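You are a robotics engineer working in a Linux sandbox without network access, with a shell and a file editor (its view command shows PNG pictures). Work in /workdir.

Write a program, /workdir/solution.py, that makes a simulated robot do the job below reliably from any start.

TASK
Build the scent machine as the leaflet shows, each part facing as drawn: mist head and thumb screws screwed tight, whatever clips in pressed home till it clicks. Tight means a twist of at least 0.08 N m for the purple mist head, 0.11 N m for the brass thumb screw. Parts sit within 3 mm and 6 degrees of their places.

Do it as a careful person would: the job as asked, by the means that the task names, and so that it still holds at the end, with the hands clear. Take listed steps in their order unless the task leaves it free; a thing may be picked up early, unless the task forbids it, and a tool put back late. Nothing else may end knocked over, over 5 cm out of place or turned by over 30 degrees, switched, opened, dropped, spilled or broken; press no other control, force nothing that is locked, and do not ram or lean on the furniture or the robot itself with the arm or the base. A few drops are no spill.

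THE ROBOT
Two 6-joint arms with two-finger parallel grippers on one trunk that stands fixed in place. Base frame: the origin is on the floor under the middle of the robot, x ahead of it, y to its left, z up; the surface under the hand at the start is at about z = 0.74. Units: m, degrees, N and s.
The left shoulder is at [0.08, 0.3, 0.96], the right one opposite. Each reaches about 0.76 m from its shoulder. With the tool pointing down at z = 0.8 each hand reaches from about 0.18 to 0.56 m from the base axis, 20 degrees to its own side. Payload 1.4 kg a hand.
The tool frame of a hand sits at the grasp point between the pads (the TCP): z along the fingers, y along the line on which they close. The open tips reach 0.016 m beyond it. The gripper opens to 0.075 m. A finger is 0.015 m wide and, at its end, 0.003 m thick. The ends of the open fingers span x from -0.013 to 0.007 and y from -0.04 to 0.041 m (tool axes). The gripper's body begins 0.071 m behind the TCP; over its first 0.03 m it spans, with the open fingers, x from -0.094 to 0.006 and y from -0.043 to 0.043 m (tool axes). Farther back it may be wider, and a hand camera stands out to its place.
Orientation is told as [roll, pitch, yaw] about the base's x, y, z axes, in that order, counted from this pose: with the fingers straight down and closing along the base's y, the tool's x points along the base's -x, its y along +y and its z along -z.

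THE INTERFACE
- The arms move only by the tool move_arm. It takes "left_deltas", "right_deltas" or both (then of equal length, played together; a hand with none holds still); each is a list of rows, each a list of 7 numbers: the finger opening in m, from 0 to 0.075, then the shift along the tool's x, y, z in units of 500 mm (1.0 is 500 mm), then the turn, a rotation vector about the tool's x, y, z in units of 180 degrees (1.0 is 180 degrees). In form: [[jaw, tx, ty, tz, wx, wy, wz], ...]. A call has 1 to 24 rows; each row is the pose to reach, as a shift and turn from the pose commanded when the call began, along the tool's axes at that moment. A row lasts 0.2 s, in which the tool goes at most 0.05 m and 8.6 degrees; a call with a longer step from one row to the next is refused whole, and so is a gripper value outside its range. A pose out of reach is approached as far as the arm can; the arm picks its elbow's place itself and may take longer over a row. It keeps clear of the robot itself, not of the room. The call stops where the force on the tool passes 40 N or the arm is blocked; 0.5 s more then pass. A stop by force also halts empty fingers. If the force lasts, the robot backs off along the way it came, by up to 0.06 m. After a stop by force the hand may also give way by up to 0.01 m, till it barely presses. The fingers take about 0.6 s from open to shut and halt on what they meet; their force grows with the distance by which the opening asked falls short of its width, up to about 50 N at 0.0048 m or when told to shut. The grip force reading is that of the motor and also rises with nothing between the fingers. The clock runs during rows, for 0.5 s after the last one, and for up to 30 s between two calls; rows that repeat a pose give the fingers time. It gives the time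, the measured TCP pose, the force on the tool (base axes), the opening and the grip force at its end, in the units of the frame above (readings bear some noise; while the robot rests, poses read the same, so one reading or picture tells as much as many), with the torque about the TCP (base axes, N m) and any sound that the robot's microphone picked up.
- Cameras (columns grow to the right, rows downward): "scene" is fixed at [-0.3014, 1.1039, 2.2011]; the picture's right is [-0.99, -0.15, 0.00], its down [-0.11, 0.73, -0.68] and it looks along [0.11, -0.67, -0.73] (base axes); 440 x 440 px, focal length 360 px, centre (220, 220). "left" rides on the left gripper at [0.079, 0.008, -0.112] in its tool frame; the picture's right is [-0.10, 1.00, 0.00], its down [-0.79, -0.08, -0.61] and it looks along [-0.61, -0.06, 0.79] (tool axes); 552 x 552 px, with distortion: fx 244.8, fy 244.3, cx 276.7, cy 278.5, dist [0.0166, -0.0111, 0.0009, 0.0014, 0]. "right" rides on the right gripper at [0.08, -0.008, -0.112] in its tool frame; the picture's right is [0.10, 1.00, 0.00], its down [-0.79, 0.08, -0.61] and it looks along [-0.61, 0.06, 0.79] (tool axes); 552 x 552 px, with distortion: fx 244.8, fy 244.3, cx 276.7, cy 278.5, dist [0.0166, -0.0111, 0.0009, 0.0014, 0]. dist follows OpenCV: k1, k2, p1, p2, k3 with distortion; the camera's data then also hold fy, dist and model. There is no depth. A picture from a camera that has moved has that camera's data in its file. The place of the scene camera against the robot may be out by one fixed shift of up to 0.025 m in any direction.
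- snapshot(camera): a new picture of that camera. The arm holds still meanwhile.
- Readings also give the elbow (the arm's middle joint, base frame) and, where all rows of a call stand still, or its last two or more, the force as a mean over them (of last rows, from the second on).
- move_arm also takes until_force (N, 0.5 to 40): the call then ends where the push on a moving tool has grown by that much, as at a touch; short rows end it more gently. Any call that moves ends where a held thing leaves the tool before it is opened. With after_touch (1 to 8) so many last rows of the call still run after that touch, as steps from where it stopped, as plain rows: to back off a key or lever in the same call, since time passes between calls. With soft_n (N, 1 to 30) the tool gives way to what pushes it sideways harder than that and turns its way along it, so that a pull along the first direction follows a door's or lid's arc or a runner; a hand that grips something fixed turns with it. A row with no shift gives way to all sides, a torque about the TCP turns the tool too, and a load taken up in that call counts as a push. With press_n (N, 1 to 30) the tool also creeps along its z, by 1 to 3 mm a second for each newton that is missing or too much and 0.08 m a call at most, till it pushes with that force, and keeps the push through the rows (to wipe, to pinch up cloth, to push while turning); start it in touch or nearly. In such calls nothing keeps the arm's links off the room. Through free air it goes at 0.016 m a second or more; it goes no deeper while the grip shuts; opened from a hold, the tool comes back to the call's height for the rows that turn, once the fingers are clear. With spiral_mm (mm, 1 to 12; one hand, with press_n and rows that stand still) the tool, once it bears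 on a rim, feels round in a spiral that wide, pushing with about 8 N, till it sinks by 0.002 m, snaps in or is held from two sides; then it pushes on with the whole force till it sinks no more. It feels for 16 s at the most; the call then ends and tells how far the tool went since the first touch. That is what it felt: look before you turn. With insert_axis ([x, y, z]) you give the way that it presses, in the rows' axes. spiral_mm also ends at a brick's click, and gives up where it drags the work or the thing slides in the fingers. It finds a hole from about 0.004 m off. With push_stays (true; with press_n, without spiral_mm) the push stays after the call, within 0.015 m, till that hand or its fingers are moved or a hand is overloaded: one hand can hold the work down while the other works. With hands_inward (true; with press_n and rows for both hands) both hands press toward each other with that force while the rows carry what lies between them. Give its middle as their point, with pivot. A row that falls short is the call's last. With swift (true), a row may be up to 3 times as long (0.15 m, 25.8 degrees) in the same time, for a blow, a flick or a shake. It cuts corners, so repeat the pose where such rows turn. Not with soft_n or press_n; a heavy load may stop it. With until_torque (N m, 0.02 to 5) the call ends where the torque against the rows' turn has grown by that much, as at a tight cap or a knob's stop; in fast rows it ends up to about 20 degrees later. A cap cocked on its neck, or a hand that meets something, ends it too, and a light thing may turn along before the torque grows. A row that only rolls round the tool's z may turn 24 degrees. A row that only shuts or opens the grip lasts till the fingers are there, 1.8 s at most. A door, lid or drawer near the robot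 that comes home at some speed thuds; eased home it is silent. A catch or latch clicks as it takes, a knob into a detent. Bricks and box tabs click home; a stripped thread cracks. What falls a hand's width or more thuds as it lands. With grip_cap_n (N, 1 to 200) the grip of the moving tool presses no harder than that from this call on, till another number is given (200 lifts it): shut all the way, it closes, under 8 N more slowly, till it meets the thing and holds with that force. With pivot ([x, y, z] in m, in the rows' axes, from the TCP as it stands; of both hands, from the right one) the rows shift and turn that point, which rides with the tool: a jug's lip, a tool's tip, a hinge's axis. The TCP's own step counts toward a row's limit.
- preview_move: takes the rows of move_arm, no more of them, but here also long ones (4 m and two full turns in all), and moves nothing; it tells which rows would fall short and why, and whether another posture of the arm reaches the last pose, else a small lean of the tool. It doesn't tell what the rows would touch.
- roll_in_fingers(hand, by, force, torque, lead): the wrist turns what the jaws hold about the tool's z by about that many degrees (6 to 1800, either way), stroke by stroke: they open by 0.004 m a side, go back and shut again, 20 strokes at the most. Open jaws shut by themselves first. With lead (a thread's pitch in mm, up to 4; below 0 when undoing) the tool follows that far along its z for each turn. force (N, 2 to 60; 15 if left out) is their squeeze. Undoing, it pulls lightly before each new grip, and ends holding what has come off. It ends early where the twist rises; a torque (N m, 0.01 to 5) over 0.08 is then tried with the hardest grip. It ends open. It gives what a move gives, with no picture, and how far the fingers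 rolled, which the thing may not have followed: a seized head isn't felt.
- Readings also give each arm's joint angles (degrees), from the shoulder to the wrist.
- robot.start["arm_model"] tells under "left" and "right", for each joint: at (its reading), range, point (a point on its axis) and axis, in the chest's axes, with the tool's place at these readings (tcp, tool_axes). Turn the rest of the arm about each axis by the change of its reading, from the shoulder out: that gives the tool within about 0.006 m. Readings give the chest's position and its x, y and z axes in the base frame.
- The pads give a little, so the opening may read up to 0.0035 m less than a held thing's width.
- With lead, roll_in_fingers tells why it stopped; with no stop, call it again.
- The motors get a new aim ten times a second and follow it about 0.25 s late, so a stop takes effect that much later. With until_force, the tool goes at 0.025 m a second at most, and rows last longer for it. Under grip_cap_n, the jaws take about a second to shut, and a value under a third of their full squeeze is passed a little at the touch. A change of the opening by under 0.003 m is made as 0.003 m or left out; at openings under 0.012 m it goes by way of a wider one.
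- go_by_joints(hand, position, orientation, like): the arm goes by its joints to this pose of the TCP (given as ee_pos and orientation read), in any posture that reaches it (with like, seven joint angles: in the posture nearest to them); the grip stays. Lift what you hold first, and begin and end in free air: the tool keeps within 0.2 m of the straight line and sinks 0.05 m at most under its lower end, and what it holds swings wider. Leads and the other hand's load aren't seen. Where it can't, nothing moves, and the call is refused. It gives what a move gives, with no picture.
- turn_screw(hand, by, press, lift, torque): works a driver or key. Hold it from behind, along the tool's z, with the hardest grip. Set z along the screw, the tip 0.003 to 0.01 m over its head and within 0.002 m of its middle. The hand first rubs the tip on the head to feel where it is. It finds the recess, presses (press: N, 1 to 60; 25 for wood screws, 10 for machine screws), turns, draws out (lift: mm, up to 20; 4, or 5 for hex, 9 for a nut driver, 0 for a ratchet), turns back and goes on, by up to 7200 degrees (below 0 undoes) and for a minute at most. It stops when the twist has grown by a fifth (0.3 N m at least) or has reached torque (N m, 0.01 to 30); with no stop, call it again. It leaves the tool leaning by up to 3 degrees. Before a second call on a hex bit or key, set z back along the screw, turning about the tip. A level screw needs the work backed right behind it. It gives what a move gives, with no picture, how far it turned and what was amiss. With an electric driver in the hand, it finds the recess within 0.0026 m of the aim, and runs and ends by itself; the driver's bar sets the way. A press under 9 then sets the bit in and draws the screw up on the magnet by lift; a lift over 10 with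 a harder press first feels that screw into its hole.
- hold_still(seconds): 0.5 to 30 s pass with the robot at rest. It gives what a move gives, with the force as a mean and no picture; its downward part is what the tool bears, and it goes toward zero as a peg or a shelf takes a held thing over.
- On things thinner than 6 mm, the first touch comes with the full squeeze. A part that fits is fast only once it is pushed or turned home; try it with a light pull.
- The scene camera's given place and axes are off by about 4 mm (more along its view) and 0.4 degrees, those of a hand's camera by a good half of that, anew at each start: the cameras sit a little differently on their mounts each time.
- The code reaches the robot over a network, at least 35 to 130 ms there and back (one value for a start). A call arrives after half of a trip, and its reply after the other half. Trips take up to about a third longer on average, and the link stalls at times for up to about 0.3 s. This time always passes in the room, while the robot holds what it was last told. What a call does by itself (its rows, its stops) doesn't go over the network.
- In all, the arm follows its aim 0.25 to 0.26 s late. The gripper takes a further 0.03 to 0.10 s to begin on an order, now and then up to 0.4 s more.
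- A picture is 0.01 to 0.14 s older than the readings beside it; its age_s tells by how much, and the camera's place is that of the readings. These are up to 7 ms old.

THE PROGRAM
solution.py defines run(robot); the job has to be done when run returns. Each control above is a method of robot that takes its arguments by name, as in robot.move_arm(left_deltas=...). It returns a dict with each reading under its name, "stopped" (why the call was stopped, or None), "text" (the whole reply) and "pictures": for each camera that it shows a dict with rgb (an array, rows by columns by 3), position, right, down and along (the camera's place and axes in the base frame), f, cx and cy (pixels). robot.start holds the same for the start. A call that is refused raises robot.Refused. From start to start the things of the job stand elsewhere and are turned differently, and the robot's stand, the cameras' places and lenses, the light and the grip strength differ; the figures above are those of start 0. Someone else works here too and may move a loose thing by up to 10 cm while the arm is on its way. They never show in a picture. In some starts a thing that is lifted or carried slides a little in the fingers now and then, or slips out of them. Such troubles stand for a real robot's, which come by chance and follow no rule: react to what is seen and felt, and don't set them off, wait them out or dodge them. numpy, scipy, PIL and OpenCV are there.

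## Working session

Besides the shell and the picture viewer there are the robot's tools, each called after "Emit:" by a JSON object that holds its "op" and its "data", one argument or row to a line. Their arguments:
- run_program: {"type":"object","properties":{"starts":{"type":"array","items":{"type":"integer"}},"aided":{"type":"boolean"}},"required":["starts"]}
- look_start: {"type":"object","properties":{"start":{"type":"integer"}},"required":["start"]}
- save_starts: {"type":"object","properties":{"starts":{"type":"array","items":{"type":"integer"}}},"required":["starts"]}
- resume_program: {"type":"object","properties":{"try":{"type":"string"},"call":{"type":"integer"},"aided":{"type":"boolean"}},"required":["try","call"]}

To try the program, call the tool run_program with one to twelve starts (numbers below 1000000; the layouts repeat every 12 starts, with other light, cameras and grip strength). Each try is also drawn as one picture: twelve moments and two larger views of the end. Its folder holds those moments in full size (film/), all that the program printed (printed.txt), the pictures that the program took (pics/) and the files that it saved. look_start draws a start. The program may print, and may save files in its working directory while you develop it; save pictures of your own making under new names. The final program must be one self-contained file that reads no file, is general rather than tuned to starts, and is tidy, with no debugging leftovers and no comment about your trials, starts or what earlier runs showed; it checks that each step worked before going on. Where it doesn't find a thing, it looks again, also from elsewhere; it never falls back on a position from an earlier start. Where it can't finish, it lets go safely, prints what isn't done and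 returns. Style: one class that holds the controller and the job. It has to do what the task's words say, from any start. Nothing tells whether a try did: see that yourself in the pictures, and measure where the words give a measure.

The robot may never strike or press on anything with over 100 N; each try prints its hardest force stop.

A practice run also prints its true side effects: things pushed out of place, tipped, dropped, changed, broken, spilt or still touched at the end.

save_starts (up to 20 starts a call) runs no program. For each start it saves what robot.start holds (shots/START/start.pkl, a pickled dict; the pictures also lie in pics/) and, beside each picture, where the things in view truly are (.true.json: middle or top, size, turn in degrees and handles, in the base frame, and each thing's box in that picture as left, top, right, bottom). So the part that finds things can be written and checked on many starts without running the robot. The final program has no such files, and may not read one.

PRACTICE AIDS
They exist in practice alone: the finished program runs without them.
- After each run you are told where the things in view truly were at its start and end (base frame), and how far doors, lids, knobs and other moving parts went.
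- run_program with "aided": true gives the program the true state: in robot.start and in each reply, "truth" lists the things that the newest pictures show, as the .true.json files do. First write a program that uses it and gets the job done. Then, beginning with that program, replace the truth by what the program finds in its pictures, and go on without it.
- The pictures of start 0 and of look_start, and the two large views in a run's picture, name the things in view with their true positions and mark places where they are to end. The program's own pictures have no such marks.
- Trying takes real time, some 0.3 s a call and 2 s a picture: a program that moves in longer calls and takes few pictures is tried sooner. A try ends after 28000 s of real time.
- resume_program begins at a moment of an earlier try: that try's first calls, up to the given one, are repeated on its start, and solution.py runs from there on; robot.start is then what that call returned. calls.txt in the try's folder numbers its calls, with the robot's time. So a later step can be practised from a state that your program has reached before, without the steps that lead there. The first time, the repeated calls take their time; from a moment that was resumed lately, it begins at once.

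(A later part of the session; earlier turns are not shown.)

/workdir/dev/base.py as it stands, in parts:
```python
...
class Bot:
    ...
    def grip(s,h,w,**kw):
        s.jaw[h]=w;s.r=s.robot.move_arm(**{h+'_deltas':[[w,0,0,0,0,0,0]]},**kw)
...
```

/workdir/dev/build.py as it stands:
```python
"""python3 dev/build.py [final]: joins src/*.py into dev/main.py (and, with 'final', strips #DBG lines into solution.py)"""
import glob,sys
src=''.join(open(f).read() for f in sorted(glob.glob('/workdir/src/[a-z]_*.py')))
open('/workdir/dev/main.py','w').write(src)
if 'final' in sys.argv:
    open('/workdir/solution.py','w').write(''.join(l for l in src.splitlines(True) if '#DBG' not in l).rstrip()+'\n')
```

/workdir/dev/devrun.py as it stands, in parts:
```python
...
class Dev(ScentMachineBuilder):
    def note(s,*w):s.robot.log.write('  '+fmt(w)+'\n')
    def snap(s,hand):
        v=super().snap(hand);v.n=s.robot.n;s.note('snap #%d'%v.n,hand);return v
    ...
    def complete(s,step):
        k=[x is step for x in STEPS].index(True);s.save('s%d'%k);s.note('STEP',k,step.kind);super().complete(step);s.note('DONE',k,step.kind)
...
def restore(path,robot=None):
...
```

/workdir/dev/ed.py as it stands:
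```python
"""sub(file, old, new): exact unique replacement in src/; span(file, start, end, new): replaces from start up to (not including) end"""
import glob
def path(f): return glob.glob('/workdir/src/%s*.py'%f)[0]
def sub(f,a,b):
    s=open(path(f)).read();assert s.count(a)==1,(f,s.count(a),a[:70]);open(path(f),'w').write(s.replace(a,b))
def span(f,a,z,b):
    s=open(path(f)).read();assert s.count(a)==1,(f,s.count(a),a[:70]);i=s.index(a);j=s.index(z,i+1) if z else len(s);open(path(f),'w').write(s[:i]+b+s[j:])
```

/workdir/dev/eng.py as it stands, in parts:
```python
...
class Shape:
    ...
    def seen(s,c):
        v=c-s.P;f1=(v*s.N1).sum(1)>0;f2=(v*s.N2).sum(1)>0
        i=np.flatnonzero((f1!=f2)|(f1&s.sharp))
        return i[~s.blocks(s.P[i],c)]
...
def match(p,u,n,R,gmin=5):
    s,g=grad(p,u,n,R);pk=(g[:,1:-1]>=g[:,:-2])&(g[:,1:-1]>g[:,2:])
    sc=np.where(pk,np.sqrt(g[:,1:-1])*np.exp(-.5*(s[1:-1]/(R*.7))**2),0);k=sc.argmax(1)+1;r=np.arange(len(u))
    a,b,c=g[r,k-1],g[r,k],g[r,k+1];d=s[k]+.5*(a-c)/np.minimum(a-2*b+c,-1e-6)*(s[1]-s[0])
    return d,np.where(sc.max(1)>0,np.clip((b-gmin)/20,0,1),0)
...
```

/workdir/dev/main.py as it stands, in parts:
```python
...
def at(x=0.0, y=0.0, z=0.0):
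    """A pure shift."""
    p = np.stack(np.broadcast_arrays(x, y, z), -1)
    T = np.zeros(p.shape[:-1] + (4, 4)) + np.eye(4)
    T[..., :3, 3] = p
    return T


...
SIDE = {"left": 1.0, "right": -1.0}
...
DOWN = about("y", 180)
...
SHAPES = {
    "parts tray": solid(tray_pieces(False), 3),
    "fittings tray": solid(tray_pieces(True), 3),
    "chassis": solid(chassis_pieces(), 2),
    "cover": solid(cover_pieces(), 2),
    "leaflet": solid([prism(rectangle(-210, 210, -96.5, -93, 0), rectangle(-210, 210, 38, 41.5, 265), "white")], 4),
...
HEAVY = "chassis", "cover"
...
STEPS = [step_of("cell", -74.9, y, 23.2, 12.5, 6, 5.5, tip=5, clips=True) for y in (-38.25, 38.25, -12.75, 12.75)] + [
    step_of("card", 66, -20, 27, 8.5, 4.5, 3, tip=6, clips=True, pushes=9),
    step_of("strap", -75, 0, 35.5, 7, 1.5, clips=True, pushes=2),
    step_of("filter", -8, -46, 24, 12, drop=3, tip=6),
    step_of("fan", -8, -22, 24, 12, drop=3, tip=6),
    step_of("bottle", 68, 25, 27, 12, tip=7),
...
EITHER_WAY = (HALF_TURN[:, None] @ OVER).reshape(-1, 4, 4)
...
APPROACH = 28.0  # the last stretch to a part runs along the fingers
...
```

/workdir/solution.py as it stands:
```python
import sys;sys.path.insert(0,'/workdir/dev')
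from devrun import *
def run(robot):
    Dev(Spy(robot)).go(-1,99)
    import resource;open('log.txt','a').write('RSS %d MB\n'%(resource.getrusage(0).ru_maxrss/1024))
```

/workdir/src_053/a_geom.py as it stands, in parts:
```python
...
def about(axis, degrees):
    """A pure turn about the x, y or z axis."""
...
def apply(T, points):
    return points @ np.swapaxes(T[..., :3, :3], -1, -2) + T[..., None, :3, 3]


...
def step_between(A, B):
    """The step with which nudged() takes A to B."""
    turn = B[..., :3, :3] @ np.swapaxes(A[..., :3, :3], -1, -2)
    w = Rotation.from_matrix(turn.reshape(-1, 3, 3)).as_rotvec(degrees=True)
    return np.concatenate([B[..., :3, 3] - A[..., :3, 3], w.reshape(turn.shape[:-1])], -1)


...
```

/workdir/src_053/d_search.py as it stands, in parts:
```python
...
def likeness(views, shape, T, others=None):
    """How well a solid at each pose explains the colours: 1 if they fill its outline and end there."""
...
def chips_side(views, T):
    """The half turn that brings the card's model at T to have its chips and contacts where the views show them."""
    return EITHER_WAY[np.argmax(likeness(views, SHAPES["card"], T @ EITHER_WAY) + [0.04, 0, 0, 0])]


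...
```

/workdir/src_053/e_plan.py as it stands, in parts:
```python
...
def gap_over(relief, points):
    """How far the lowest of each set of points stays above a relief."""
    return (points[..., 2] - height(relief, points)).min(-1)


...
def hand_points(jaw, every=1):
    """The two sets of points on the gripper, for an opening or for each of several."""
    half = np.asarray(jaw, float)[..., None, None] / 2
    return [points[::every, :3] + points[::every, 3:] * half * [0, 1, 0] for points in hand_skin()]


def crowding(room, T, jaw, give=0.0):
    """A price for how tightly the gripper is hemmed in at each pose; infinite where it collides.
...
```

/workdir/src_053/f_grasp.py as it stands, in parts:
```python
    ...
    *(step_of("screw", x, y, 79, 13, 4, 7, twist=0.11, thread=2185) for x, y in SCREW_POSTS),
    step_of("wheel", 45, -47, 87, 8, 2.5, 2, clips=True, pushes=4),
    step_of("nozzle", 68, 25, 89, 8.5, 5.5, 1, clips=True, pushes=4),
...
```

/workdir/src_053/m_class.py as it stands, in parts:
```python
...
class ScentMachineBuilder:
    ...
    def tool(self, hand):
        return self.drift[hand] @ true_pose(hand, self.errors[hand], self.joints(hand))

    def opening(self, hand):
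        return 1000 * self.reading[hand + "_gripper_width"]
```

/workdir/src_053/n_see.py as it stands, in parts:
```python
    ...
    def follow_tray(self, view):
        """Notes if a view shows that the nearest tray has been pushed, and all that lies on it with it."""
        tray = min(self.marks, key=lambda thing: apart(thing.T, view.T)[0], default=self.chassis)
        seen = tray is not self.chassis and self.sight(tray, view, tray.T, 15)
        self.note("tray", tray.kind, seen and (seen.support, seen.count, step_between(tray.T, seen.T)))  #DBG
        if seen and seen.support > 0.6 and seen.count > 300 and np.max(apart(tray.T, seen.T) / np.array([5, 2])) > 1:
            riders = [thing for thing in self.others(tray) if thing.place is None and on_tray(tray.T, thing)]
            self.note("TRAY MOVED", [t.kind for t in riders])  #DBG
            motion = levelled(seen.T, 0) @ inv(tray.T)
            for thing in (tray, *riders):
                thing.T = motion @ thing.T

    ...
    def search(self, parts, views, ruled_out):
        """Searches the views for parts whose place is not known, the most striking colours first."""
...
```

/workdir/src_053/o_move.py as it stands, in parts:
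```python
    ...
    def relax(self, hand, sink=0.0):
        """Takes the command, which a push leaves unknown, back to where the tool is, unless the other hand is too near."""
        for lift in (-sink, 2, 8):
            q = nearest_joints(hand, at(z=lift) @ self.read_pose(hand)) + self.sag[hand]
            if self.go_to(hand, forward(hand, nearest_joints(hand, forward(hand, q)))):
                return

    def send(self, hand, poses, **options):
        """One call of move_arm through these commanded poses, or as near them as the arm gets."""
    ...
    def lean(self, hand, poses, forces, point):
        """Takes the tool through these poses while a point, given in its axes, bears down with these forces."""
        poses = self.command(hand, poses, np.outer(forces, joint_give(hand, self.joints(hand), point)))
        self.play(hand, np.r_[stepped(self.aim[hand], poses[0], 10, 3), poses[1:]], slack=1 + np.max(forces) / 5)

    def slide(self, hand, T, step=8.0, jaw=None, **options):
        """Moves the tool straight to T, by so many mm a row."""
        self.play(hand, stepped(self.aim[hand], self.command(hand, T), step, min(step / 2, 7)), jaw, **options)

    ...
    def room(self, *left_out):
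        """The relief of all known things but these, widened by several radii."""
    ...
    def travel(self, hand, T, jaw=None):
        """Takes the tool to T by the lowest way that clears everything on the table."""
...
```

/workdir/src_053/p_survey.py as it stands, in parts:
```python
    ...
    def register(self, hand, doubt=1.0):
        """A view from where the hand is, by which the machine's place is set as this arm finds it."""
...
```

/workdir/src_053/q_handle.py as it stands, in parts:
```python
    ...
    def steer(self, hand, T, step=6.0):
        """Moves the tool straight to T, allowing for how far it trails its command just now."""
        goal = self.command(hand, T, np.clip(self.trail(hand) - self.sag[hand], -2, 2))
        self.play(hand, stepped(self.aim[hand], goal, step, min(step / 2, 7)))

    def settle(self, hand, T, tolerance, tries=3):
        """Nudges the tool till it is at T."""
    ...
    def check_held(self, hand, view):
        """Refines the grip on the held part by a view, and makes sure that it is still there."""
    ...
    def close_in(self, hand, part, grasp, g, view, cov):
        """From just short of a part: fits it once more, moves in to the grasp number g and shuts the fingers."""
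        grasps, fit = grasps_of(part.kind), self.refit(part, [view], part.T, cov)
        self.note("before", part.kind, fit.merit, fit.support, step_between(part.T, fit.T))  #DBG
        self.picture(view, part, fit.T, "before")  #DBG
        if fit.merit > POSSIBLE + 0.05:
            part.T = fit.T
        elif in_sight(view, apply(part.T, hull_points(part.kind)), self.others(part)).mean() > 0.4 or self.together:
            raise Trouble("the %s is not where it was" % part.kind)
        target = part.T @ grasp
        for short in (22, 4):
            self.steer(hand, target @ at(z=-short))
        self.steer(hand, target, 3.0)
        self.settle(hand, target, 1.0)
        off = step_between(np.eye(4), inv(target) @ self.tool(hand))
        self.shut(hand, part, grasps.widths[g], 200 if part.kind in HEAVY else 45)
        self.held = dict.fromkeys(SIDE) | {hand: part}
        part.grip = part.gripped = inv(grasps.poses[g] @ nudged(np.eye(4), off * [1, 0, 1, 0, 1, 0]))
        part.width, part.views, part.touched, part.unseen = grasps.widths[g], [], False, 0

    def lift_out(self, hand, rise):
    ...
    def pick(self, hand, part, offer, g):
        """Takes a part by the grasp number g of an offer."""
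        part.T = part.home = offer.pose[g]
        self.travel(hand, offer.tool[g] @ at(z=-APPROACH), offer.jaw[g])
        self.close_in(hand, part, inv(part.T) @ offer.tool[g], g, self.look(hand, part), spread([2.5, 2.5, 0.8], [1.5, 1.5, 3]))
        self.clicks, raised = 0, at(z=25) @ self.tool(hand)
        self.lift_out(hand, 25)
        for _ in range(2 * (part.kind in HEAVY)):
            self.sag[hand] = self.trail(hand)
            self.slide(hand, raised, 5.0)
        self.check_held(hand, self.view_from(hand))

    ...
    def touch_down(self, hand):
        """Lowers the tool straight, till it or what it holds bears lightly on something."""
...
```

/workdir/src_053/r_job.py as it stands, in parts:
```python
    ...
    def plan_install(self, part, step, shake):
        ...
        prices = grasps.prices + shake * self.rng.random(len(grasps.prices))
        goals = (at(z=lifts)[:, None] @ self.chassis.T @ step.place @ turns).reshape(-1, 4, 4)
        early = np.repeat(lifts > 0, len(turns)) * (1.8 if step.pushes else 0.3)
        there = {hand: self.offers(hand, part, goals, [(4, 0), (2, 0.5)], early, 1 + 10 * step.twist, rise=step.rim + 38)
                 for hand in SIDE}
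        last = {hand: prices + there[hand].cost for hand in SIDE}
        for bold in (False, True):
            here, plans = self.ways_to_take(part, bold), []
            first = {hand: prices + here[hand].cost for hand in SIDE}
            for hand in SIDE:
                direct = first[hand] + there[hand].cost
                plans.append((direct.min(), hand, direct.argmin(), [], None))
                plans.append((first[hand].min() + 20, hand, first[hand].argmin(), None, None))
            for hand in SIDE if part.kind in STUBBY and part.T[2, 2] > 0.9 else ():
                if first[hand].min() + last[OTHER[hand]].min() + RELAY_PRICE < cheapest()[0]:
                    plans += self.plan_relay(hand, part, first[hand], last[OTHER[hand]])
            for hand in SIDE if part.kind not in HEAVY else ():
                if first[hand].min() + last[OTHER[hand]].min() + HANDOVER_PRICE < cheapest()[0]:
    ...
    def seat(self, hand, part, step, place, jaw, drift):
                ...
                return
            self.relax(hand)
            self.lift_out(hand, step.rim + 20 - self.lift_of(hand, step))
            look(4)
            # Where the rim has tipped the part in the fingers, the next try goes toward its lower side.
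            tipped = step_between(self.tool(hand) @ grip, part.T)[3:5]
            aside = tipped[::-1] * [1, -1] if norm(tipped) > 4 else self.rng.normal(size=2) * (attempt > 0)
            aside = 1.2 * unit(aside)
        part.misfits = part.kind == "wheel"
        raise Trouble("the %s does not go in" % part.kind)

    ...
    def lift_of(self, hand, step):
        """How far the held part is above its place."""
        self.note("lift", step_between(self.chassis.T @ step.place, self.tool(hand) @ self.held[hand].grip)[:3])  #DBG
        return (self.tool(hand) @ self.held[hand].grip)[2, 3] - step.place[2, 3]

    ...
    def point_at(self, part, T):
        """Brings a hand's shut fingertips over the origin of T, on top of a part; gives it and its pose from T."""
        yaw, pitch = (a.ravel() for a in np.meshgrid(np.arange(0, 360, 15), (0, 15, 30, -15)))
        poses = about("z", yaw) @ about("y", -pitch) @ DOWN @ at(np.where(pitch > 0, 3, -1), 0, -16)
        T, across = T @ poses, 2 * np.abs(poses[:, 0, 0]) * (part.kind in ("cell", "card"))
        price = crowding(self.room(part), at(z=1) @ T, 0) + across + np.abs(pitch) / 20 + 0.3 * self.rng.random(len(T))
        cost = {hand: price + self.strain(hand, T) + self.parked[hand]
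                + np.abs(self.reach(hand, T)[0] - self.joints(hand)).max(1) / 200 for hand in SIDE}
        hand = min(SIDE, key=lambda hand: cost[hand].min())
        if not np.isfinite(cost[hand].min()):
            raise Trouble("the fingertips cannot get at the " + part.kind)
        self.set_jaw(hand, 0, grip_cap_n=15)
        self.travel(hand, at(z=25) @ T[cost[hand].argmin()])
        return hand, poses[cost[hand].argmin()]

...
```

```bash
cd /workdir; ls runs/053_start93/pics | sed -n '1,400p' | grep -n "44[357]\|46[02]" | head; python3 - <<'E'
import cv2,glob,numpy as np
F=[f for f in sorted(glob.glob('/workdir/runs/053_start93/pics/*right*.png'))]
import re
G=[f for f in F if re.search(r'/0*(443|445|447)_',f)]
print(G[:5],F[:3])
if G: cv2.imwrite('/workdir/pics/m.png',np.hstack([cv2.imread(f)[:400] for f in G]))
E
```

```text
[] ['/workdir/runs/053_start93/pics/000_right.png', '/workdir/runs/053_start93/pics/025_right.png', '/workdir/runs/053_start93/pics/027_right.png']
```

```bash
cd /workdir; python3 dev/lg.py 053_start94 495 530 'settled|anchor|register|bear|vote|spot|rose|  held|by machine' | head -30; cp pics/m.png pics/m1.png; python3 dev/lg.py 053_start95 405 450 'settled|anchor|register|bear|vote|spot|rose|  held|by machine' | head -30; python3 -c "
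import cv2,numpy as np
a,b=cv2.imread('/workdir/pics/m1.png'),cv2.imread('/workdir/pics/m.png');w=max(a.shape[1],b.shape[1])
f=lambda x:np.pad(x,((0,0),(0,w-x.shape[1]),(0,0)))
cv2.imwrite('/workdir/pics/m.png',np.vstack([f(a),f(b)]))"
```

```text
495 before card 0.93 0.93 [-1.46 0.23 -0.43 0.76 2.13 0.26]
#502 t888 r {n2, grip_cap_n: 45} F[-1.1, 0.0, -0.1] w49.0 g43
504 HELD card 0.9 [ 0.9 0.0 -1.5 -0.3 1.4 -0.4]
504 sides [0.0 0.0 0.0 0.0]
504 handover 1.0 [520. 0. 190.] [0.3 0.9 0. ] [ 0.3 -0.9 0. ] 50
509 HELD card 1.4 [ 1.5 -0.0 -1.8 -0.6 -1. -0.4]
509 sides [0.8 0.4 0.6 0.6]
511 before card 0.95 0.80 [ 1.47 -5.75 -2.92 0.79 -0.4 -1.47]
#516 t915 l {n2, grip_cap_n: 45} F[-1.5, 0.8, 0.6] w49.3 g39
524 HELD card slid 0.9 [-2.2 0.0 -0.2 -0.5 -6.6 -0.5]
524 sides [0.3 0.2 0.0 0.2]
524 handover 1.2 [520. 50. 150.] [ 0.3 -0.9 -0.2] [-0.0 0.9 -0.3 ] 50
529 HELD card 0.8 [-0.0 -0.0 0.0 0.0 0.0 -0.0]
529 sides [ 0.2 0.2 -0.0 0.1]
529 TROUBLE the card is held the wrong way round
409 examine card 1.31 0.85 [ 1.22 1.64 -0.26 -0.1 -0.2 -0.52]
409 anew (1.31, 0.85, ([ 1.3 , 1.65, -0.34, -0.06, -0.2 , -0.4]))
409 plan card 8.0 bold right 2 38 [-22.8 8.7 -0. ] tilts 15.2 90.0 z 27.0 [inf, 23.6, inf, 21.0, 11.8, 15.7, 8.1]
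411 before card 1.18 0.78 [-0.44 -0.18 -0.02 -0.09 0.08 -0.24]
#416 t698 r {n2, grip_cap_n: 45} F[4.9, 3.4, 0.2] w37.1 g45
421 HELD card slid 0.7 [-4.1 -0.3 0.1 1.6 -1.9 0.4]
421 sides [0.0 0.1 0.0 0.1 ]
421 TROUBLE the card is held the wrong way round
425 put down 9.0 [ 430.0 -436.3 13.3 ]
438 examine card 0.75 0.48 [ 0.44 1.61 -0.99 1.93 -12.53 -0.51]
438 anew (1.28, 0.87, ([ 1.37, 1.12, -2.17, -165.07, 3.61, 65.1 ]))
438 plan card 7.5 right 1 50 [ 0. 11.0 -10.4] tilts 9.9 100.0 z 27.0 [inf, inf, inf, 20.8, 7.6]
441 before card 1.39 0.90 [ 1.29 -1.94 0. 0.46 -0.57 -0.13]
#448 t745 r {n2, grip_cap_n: 45} F[-0.5, 0.3, 1.4] w0.0 g0
448 TROUBLE the fingers shut to 0 mm on the card
```

View /workdir/pics/m.png

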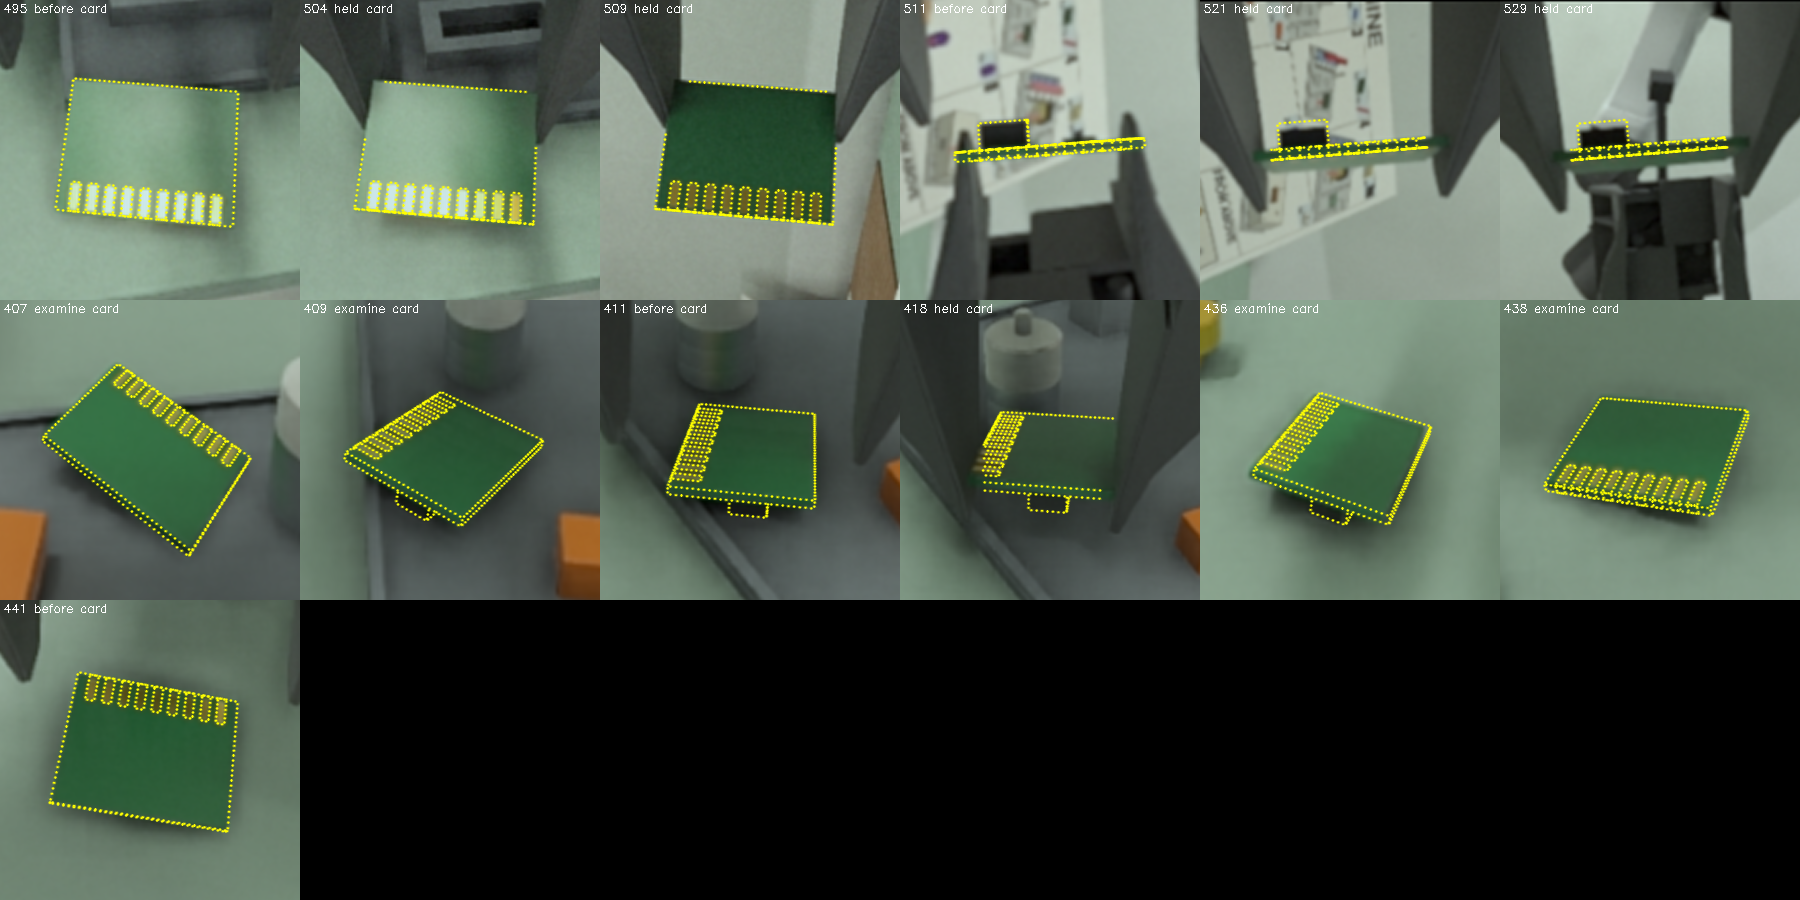

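```bash
cd /workdir; python3 - <<'E'
import re
for run,lo,hi in(('053_start95',1150,1560),('053_start95',1880,2200),('053_start87',1330,1540)):
    n=0;o=[]
    for l in open('/workdir/runs/%s/log.txt'%run):
        m=re.match(r'#(\d+)',l)
        if m:n=int(m.group(1))
        if not lo<=n<=hi:continue
        l=re.sub(r' +',' ',l.strip())
        if l.startswith('TRUE'):o.append('\n%d '%n+l[9:])
        elif l.startswith('lift'):o.append('L'+re.sub(r'(\.\d)\d+',r'\1',l[5:]))
        elif l.startswith(('TROUBLE','plan','is_in')):o.append('\n%d '%n+l[:100])
        elif 'spiral' in l:o.append('<'+l.split('g')[-1][:0]+re.sub(r'.*\] w[\d.]+ g\d+','',l)[:75]+'>')
    print(run,' '.join(o))
E
```

```text
053_start95 
1170 screw [-36. 47. 98.] yaw -53 tilt 2.0 L[-6.5 -3.5 10.9] L[-6.9 -4.2 11.3] 
1180 screw [-36. 47. 95.] yaw -53 tilt 2.0 L[ 1.1 1.6 11.2] < the right went: [0.001, 0.0002, -0.0002]> L[ 3.8 0.4 10.5] L[ 3.4 3.1 13.1 ] 
1200 screw [-36. 47. 99.] yaw -53 tilt 2.0 L[-5.9 0.1 10.0] L[-6.4 -0.8 10.6] 
1212 screw [-36. 48. 94.] yaw -53 tilt 2.0 L[ 0.9 0.0 11.9] < the right went: [0.0011, 0.0003, -0.0002]> L[ 3.3 -1.1 11.6 ] L[ 2.8 1.2 14.3] 
1230 screw [-38. 48. 95.] yaw -53 tilt 2.0 L[-5.9 -3.2 12.5] L[-6.0 -3.4 12.6] 
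1241 screw [-37. 50. 95.] yaw -53 tilt 2.0 L[ 2.5 3.1 11.2] < the right went: [0.0011, 0.0003, -0.0002]> L[ 5.7 0.5 10.2] L[ 5.4 3.5 13.4] 
1262 screw [-36. 50. 99.] yaw -53 tilt 3.0 L[-5.4 -3.4 12.1] L[-5.6 -3.7 12.3] 
1269 screw [-37. 49. 96.] yaw -52 tilt 3.0 L[ 2.8 1.4 10.3] < the right went: [0.0013, 0.0006, -0.0004]> L[5.6 0.0 9.7] L[ 5.3 2.5 12.5] 
1291 screw [-36. 47. 94.] yaw -51 tilt 3.0 L[-7.0 -3.0 12.8] L[-7.0 -3.0 12.9] 
1301 screw [-37. 47. 92.] yaw -51 tilt 3.0 L[ 0.0 1.3 11.4] < the right went: [0.0011, 0.0005, -0.0002]> L[ 2.7 0.2 10.5] L[ 2.4 3.2 13.8] 
1308 TROUBLE the screw does not go in 
1326 plan screw 2.72 right [] 20.00 [-4.8 0. 12.31] tilts 29.67 30.00 z 86.00 [inf, inf, 2.7, 20.1] 
1349 screw [-35. 48. 99.] yaw 34 tilt 2.0 L[-5.2 -3.6 8.4] L[-6.3 -5.1 9.4] 
1361 screw [-35. 50. 92.] yaw 34 tilt 2.0 L[ 0.6 0.2 12.1] < the right went: [0.001, -0.0001, -0.0001]> L[ 3.3 -1.4 11.3] L[ 1.6 1.3 14.1] 
1379 screw [-34. 47. 97.] yaw 34 tilt 2.0 L[-5.6 -5.2 10.7] L[-6.2 -6.0 11.2] 
1389 screw [-34. 48. 90.] yaw 34 tilt 2.0 L[-0.1 -0.7 8.7] < the right went: [0.0007, 0.0002, -0.0002]> L[ 1.7 -1.6 8.8] L[ 1.2 0.1 11.2 ] 
1410 screw [-36. 50. 100.] yaw 34 tilt 1.0 L[-4.5 -4.8 9.7] L[-5.3 -5.9 10.5 ] 
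1418 screw [-37. 51. 95.] yaw 34 tilt 2.0 L[ 3.3 1.2 11.1] < the right went: [0.0011, 0.0002, -0.0001]> L[ 5.6 0.4 10.6] L[ 3.9 3.1 12.8] 
1434 screw [-35. 48. 96.] yaw 34 tilt 2.0 L[-4.2 -3.5 11.9] L[-4.5 -3.9 12.1] 
1442 screw [-35. 48. 94.] yaw 34 tilt 2.0 L[ 0.0 -1.1 9.2] < the right went: [0.0006, 0.0001, -0.0002]> L[ 2.5 -2.8 8.8] L[ 1.9 -0.8 11.2] 
1458 screw [-37. 48. 95.] yaw 34 tilt 2.0 L[-4.6 -2.2 12.0] L[-4.8 -2.5 12.2] 
1466 screw [-38. 48. 94.] yaw 34 tilt 2.0 L[ 1.4 2.1 11.6] < the right went: [0.001, 0.0002, -0.0001]> L[ 3.6 0.7 11.3] L[ 3.1 3.5 14.2] 
1473 TROUBLE the screw does not go in 
1490 plan screw 2.70 right [] 20.00 [-4.8 0. 12.31] tilts 29.92 30.00 z 86.00 [inf, inf, 2.7, 20.3] 
1516 screw [-35. 47. 96.] yaw -3 tilt 2.0 L[-7.5 -3.8 12.4] L[-7.6 -3.9 12.5] 
1526 screw [-35. 48. 95.] yaw -3 tilt 2.0 L[-0.4 1.6 6.3] < the right went: [0.0006, 0.0, -0.0002]> L[ 2.6 -0.6 6.3 ] 
1540 is_in screw 1.14 0.74 [-1.06 0.72 5.49 0.65 -1.75 0. ] 
1540 screw [-34. 48. 83.] yaw -3 tilt 0.0
053_start95 
1888 is_in screw 1.32 0.85 [-0.05 -0.07 0.08 0.55 -0.07 0. ] 
1888 screw [-35. 48. 79.] yaw -22 tilt 0.0 
1888 screw [ 96. -47. 79.] yaw 162 tilt 0.0 
1893 plan wheel 0.91 left [] 22 [-1.5 0. 12. ] tilts 0.09 0.00 z 87.00 [0.9, 20.9, inf, inf] 
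1919 wheel [ 46. -49. 103.] yaw 52 tilt 7.0 L[ 1.3 1.0 -2.1] L[ 1.6 1.1 -1.8] 
1934 wheel [ 46. -48. 101.] yaw 52 tilt 7.0 L[ 1.3 1.6 -1.5 ] L[ 1.6 1.1 -1.0] 
1952 wheel [ 45. -49. 101.] yaw 51 tilt 7.0 L[ 1.4 1.0 -1.7] L[ 1.7 1.7 -1.0] 
1975 wheel [ 46. -52. 101.] yaw 51 tilt 7.0 L[-2.2 1.2 5.5] < the left went: [0.0008, -0.0002, 0.0003]> L[-2.8 -0.2 4.7] L[-2.6 -0.1 7.0] 
1993 wheel [ 44. -49. 101.] yaw 51 tilt 7.0 L[ 1.6 1.8 -1.2] L[ 1.2 0.2 -0.9 ] 
2004 TROUBLE the wheel does not go in 
2022 plan wheel 6.63 left 1 22 [ -3.73 0. -11.54] tilts 9.59 170.00 z 87.00 [inf, 21.3, inf, inf, 6.6] 
2063 wheel [ 43. -50. 99.] yaw -102 tilt 180.0 L[-0.6 0.7 7.7] < the right went: [0.0007, -0.0002, 0.0003]> L[ 1.2 -0.7 7.5] L[0.5 0.5 8.6] 
2080 wheel [ 43. -49. 100.] yaw -101 tilt 179.0 L[-0.4 0.9 8.0] < the right went: [0.0008, -0.0003, 0.0002]> L[ 1.6 -0.2 7.7] L[0.8 0.9 9.0] 
2092 wheel [ 45. -49. 101.] yaw -101 tilt 179.0 L[ 1.1 -1.6 7.5] < the right went: [0.0008, -0.0002, 0.0002]> L[ 2.7 -2.5 7.3 ] L[ 2.6 -1.5 8.7] 
2109 wheel [ 45. -49. 99.] yaw -101 tilt 179.0 L[-1.2 -0.5 7.0] < the right went: [0.0008, -0.0002, 0.0002]> L[ 1.3 -2.5 6.9] L[ 0.7 -1.4 8.4] 
2130 wheel [ 46. -48. 99.] yaw -101 tilt 179.0 L[-1.3 -0.8 8.1] < the right went: [0.0008, -0.0001, 0.0001]> L[ 1.1 -2.4 8.0] L[ 0.6 -1.1 9.4] 
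2137 TROUBLE the wheel does not go in 
2154 plan wheel 6.80 right 1 22 [ 3.73 0. -11.54] tilts 8.77 170.00 z 87.00 [inf, inf, inf, 21.0, 6.8] 
2196 wheel [ 44. -48. 95.] yaw 116 tilt 1.0 L[ 0.0 -1.1 3.3]
053_start87 
1334 is_in screw 1.30 0.82 [ 0.72 0.65 -0.92 -0.39 -0.3 0. ] 
1334 screw [-33.69 47.85 79. ] yaw -51 tilt 0.0 
1338 plan screw 0.40 right [] 20.00 [-1.5 0. 14. ] tilts 1.81 0.00 z 86.00 [inf, inf, 0.4, 20.0] 
1361 screw [-33.69 47.85 79. ] yaw -51 tilt 0.0 
1361 screw [ 96.83 -50.65 101. ] yaw -67 tilt 1.0 L[4.8 6.9 7.9] L[ 2.5 7.1 11.4] 
1373 screw [-33.69 47.85 79. ] yaw -51 tilt 0.0 
1373 screw [ 96.76 -48.65 94. ] yaw -67 tilt 1.0 L[ 0.1 -1. 9.4] < the right went: [0.0025, -0.0015, 0.0002]> L[ 2.9 -3.1 9.6 ] L[ 1.1 -1.0 10.3] 
1393 screw [-33.69 47.85 79. ] yaw -51 tilt 0.0 
1393 screw [ 96.76 -48.65 99. ] yaw -67 tilt 0.0 L[ 1.5 6.6 10.5] L[ 0.4 6.7 12.2] 
1402 screw [-33.69 47.85 79. ] yaw -51 tilt 0.0 
1402 screw [ 95.72 -47.69 96. ] yaw -66 tilt 0.0 L[0.3 0.0 9.3 ] < the right went: [0.002, -0.0001, 0.0001]> L[ 3.1 -1.3 9.2] L[1.7 0.0 9.6] 
1418 screw [-33.69 47.85 79. ] yaw -51 tilt 0.0 
1418 screw [ 97.76 -48.62 96. ] yaw -66 tilt 1.0 L[ 5.0 7.2 11.1 ] L[ 4.1 7.3 12.4] 
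1429 screw [-33.69 47.85 79. ] yaw -51 tilt 0.0 
1429 screw [ 97.76 -48.62 96. ] yaw -66 tilt 0.0 L[-0.1 -1.6 9.2] < the right went: [0.0023, -0.0012, 0.0001]> L[ 2.7 -3.9 9.2] L[ 1.1 -2.3 9.6] 
1442 screw [-33.69 47.85 79. ] yaw -51 tilt 0.0 
1442 screw [ 96.76 -48.65 97. ] yaw -66 tilt 1.0 L[ 3.4 7.2 12.2] L[ 3.1 7.2 12.7] 
1454 screw [-33.69 47.85 79. ] yaw -51 tilt 0.0 
1454 screw [ 97.76 -48.62 94. ] yaw -66 tilt 0.0 L[-0.2 -2.0 9.2] < the right went: [0.0014, -0.0001, -0.0001]> L[ 1.7 -3.2 9.0] L[ 0.1 -1.5 9.5] 
1468 screw [-33.69 47.85 79. ] yaw -51 tilt 0.0 
1468 screw [ 96.65 -45.65 96. ] yaw -66 tilt 1.0 L[ 6.4 6.7 12.5] L[ 6.2 6.7 12.8] 
1479 screw [-33.69 47.85 79. ] yaw -51 tilt 0.0 
1479 screw [ 96.62 -44.66 95. ] yaw -66 tilt 1.0 L[ 3.8 0.2 12.9] < the right went: [0.0011, -0.0002, 0.0]> L[ 5.7 -1.6 12.8] L[ 4.1 0.5 13.5] 
1490 TROUBLE the screw does not go in 
1506 plan screw 0.47 right [] 20.00 [-1.5 0. 18. ] tilts 1.53 0.00 z 79.00 [inf, inf, 0.5, 20.1] 
1527 screw [-33.69 47.85 79. ] yaw -51 tilt 0.0 
1527 screw [ 95.72 -47.69 96. ] yaw -74 tilt 1.0 L[ 4.4 7.9 11.5] L[ 4.3 8.5 12.5] 
1538 screw [-33.69 47.85 79. ] yaw -51 tilt 0.0 
1538 screw [ 95.69 -46.69 95. ] yaw -74 tilt 1.0
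```

```bash
cd /workdir/dev; cat > /tmp/e2.py <<'E'
from ed import *
sub('d','''    return EITHER_WAY[np.argmax(likeness(views, SHAPES["card"], T @ EITHER_WAY) + [0.04, 0, 0, 0])]
''','''    scores = likeness(views, SHAPES["card"], T @ EITHER_WAY)
    return EITHER_WAY[scores.argmax() * (scores.max() > max(scores[0] + 0.04, 0.45))]
''')
span('n','        if seen and seen.support > 0.6 and seen.count > 300','            riders =','''        off = np.abs(step_between(tray.T, seen.T)) if seen and seen.support > 0.62 and seen.count > 300 else np.zeros(6)
        if off[2] < 5 and norm(off[3:5]) < 1.5 and (norm(off[:2]) > 12 or off[5] > 3):
''')
sub('r','''            first = {hand: prices + here[hand].cost for hand in SIDE}
''','''            first = {hand: prices + here[hand].cost + np.maximum(here[hand].cost - 6, 0) for hand in SIDE}
''')
sub('r','part.misfits = part.kind == "wheel"','part.misfits = part.kind == "wheel" and not pushes')
sub('f','8, 2.5, 2, clips=True, pushes=4)','8, 2.5, 2, clips=True, pushes=2)')
sub('q','''        self.settle(hand, target, 1.0)
        off =''','''        self.settle(hand, target, 1.0)
        tips, ground = hand_points(self.opening(hand))[0], self.room(part)[1]
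        if part.kind == "card" and gap_over(ground, apply(target, tips)) < 6:  # so thin that the tips have to scrape
            self.touch_down(hand)
            self.note("scrape", gap_over(ground, apply(target, tips)), gap_over(ground, apply(self.tool(hand), tips)), step_between(target, self.tool(hand)))  #DBG
            self.drift[hand] = at(z=-np.clip(gap_over(ground, apply(self.tool(hand), tips)), -3, 3)) @ self.drift[hand]
        off =''')
sub('q','''        self.travel(hand, offer.tool[g] @ at(z=-APPROACH), offer.jaw[g])
''','''        starts = at(z=[0, 25, 50]) @ offer.tool[g] @ at(z=-APPROACH)
        sight_lines = np.linspace((starts @ self.mount[hand])[:, :3, 3], part.T[:3, 3], 30, axis=1)[:, :-4]
        in_view = (gap_over(self.room(part)[3], sight_lines) > 0) | (part.kind in HEAVY)
        self.note("raised", in_view)  #DBG
        self.travel(hand, starts[in_view.argmax()], offer.jaw[g])
''')
span('r','        yaw, pitch = (a.ravel() for a in np.meshgrid(np.arange(0, 360, 15), (0, 15, 30, -15)))','        cost = {hand: price','''        yaw, pitch, spin = (a.ravel() for a in np.meshgrid(np.arange(0, 360, 15), (0, 15, 30, -15, 42, 54), (0, 90, -90)))
        tips = at(np.where(spin, 1, np.where(pitch > 0, 3, -1)), 0, -16)
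        poses = about("z", yaw) @ about("y", -pitch) @ DOWN @ about("z", spin) @ tips
        T, across = T @ poses, 2 * np.abs(poses[:, 0, 0]) * (part.kind in ("cell", "card"))
        price = (crowding(self.room(part), at(z=2) @ T, 0) + across + np.abs(pitch) / 20 + np.abs(spin) / 30
                 + 0.3 * self.rng.random(len(T)))
''')
E
PYTHONPATH=. python3 /tmp/e2.py; python3 build.py; grep -n "CHECKPOINT s14" ../runs/053_start95/log.txt; cat > /tmp/sol_screw.py <<'E'
import sys;sys.path.insert(0,'/workdir/dev')
from devrun import *
class X(Dev):
    def own(self,hand,part,step,force,r0,r1,calls):
        start=self.tool(hand);out=[]
        for k in np.arange(1,24*calls+1).reshape(-1,24)[:, :23]:
            radius,angle=r0+(r1-r0)*k/(24*calls),np.radians(k*22)
            z=(self.tool(hand)-start)[2,3]
            self.lean(hand,at(radius*np.cos(angle),radius*np.sin(angle),z)@start,force,part.grip[:3,3])
            o=step_between(start,self.tool(hand));l=self.lift_of(hand,step);out.append('r%.1f/%.1f'%(norm(o[:2]),l))
            if l<7.5 or norm(o[:2])>7:break
        return ' '.join(out)
    def feel_in(self,hand,part,step):
        def over(lift): return at(z=lift) @ self.chassis.T @ step.place @ about('z',yaw) @ inv(part.grip)
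        yaw=step_between(np.eye(4),inv(self.chassis.T)@self.tool(hand)@part.grip)[5]
        for k in range(20):
            v='ABCD'[k%4];a=self.rng.random()*2*np.pi;aside=2.5*np.array([np.cos(a),np.sin(a)])
            self.settle(hand, at(*aside) @ over(step.rim + 4), 0.6, 5)
            self.snap(hand);T=[t for t in self.robot.truth if 'screw' in t['name'] or 'chassis' in t['name']]
            C=[at(t['centre'][0]*1e3,t['centre'][1]*1e3,0)@about('z',t['yaw']) for t in T if 'chassis' in t['name']]
            P=[apply(inv(C[0]),np.array(t['centre'])[None]*1e3)[0][:2]-step.place[:2,3] for t in T if 'screw' in t['name']] if C else [np.zeros(2)]
            self.touch_down(hand);l0=self.lift_of(hand,step);r='direct';t0=self.reading['clock']
            if l0>7.5:
                if v in 'AB':
                    self.send(hand, np.array([self.aim[hand]] * 6), press_n=7, spiral_mm=6 if v=='A' else 12, insert_axis=(-self.tool(hand)[2, :3]).tolist());r=str(self.reading['stopped'])[:20]
                elif v=='C':r=self.own(hand,part,step,3,3,11,6)
                else:r=self.own(hand,part,step,2,2,9,6)
            print(v,min(P,key=norm).round(1),'l0 %.1f'%l0,r,'-> %.1f'%self.lift_of(hand,step),'%.0fs'%(self.reading['clock']-t0))
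            self.relax(hand);self.slide(hand,at(z=step.rim+16-self.lift_of(hand,step))@self.tool(hand),5.0)
            self.check_held(hand,self.register(hand,4));self.steer(hand,over(step.rim+10));self.check_held(hand,self.register(hand,1))
        raise KeyboardInterrupt
def run(robot):
    s=os.getcwd().split('start')[-1].split('_')[0]
    b=restore('/workdir/runs/053_start%s/ck_s14.pkl'%s,robot);b.__class__=X
    try:b.complete(STEPS[14])
    except KeyboardInterrupt:pass
E
cp /tmp/sol_screw.py ../solution.py; grep "plan screw" ../runs/053_start95/log.txt | head -3
```

```text
2199:  CHECKPOINT s14 call 1142 clock 1863 real 1433 cpu 190
  plan screw 2.69  right [] 20.00 [-4.8   0.   12.31] tilts 30.08 30.00 z 86.00 [8.4, 23.5, 2.7, 20.0]
  plan screw 2.72  right [] 20.00 [-4.8   0.   12.31] tilts 29.67 30.00 z 86.00 [inf, inf, 2.7, 20.1]
  plan screw 2.70  right [] 20.00 [-4.8   0.   12.31] tilts 29.92 30.00 z 86.00 [inf, inf, 2.7, 20.3]
```

```bash
cd /workdir; cat solution.py; ls; wc -l src/*.py
```

```text
import sys;sys.path.insert(0,'/workdir/dev')
from devrun import *
class X(Dev):
    def own(self,hand,part,step,force,r0,r1,calls):
        start=self.tool(hand);out=[]
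        for k in np.arange(1,24*calls+1).reshape(-1,24)[:, :23]:
            radius,angle=r0+(r1-r0)*k/(24*calls),np.radians(k*22)
            z=(self.tool(hand)-start)[2,3]
            self.lean(hand,at(radius*np.cos(angle),radius*np.sin(angle),z)@start,force,part.grip[:3,3])
            o=step_between(start,self.tool(hand));l=self.lift_of(hand,step);out.append('r%.1f/%.1f'%(norm(o[:2]),l))
            if l<7.5 or norm(o[:2])>7:break
        return ' '.join(out)
    def feel_in(self,hand,part,step):
        def over(lift): return at(z=lift) @ self.chassis.T @ step.place @ about('z',yaw) @ inv(part.grip)
        yaw=step_between(np.eye(4),inv(self.chassis.T)@self.tool(hand)@part.grip)[5]
        for k in range(20):
            v='ABCD'[k%4];a=self.rng.random()*2*np.pi;aside=2.5*np.array([np.cos(a),np.sin(a)])
            self.settle(hand, at(*aside) @ over(step.rim + 4), 0.6, 5)
            self.snap(hand);T=[t for t in self.robot.truth if 'screw' in t['name'] or 'chassis' in t['name']]
            C=[at(t['centre'][0]*1e3,t['centre'][1]*1e3,0)@about('z',t['yaw']) for t in T if 'chassis' in t['name']]
            P=[apply(inv(C[0]),np.array(t['centre'])[None]*1e3)[0][:2]-step.place[:2,3] for t in T if 'screw' in t['name']] if C else [np.zeros(2)]
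            self.touch_down(hand);l0=self.lift_of(hand,step);r='direct';t0=self.reading['clock']
            if l0>7.5:
                if v in 'AB':
                    self.send(hand, np.array([self.aim[hand]] * 6), press_n=7, spiral_mm=6 if v=='A' else 12, insert_axis=(-self.tool(hand)[2, :3]).tolist());r=str(self.reading['stopped'])[:20]
                elif v=='C':r=self.own(hand,part,step,3,3,11,6)
                else:r=self.own(hand,part,step,2,2,9,6)
            print(v,min(P,key=norm).round(1),'l0 %.1f'%l0,r,'-> %.1f'%self.lift_of(hand,step),'%.0fs'%(self.reading['clock']-t0))
            self.relax(hand);self.slide(hand,at(z=step.rim+16-self.lift_of(hand,step))@self.tool(hand),5.0)
            self.check_held(hand,self.register(hand,4));self.steer(hand,over(step.rim+10));self.check_held(hand,self.register(hand,1))
        raise KeyboardInterrupt
def run(robot):
    s=os.getcwd().split('start')[-1].split('_')[0]
    b=restore('/workdir/runs/053_start%s/ck_s14.pkl'%s,robot);b.__class__=X
    try:b.complete(STEPS[14])
    except KeyboardInterrupt:pass
dev
pics
runs
shots
solution.py
src
src_047
src_048
src_051
src_053
start0
   292 src/a_geom.py
    97 src/b_shapes.py
   118 src/c_vision.py
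   306 src/d_search.py
   122 src/e_plan.py
   120 src/f_grasp.py
    74 src/m_class.py
   304 src/n_see.py
   171 src/o_move.py
   159 src/p_survey.py
   433 src/q_handle.py
   491 src/r_job.py
  2687 total
```

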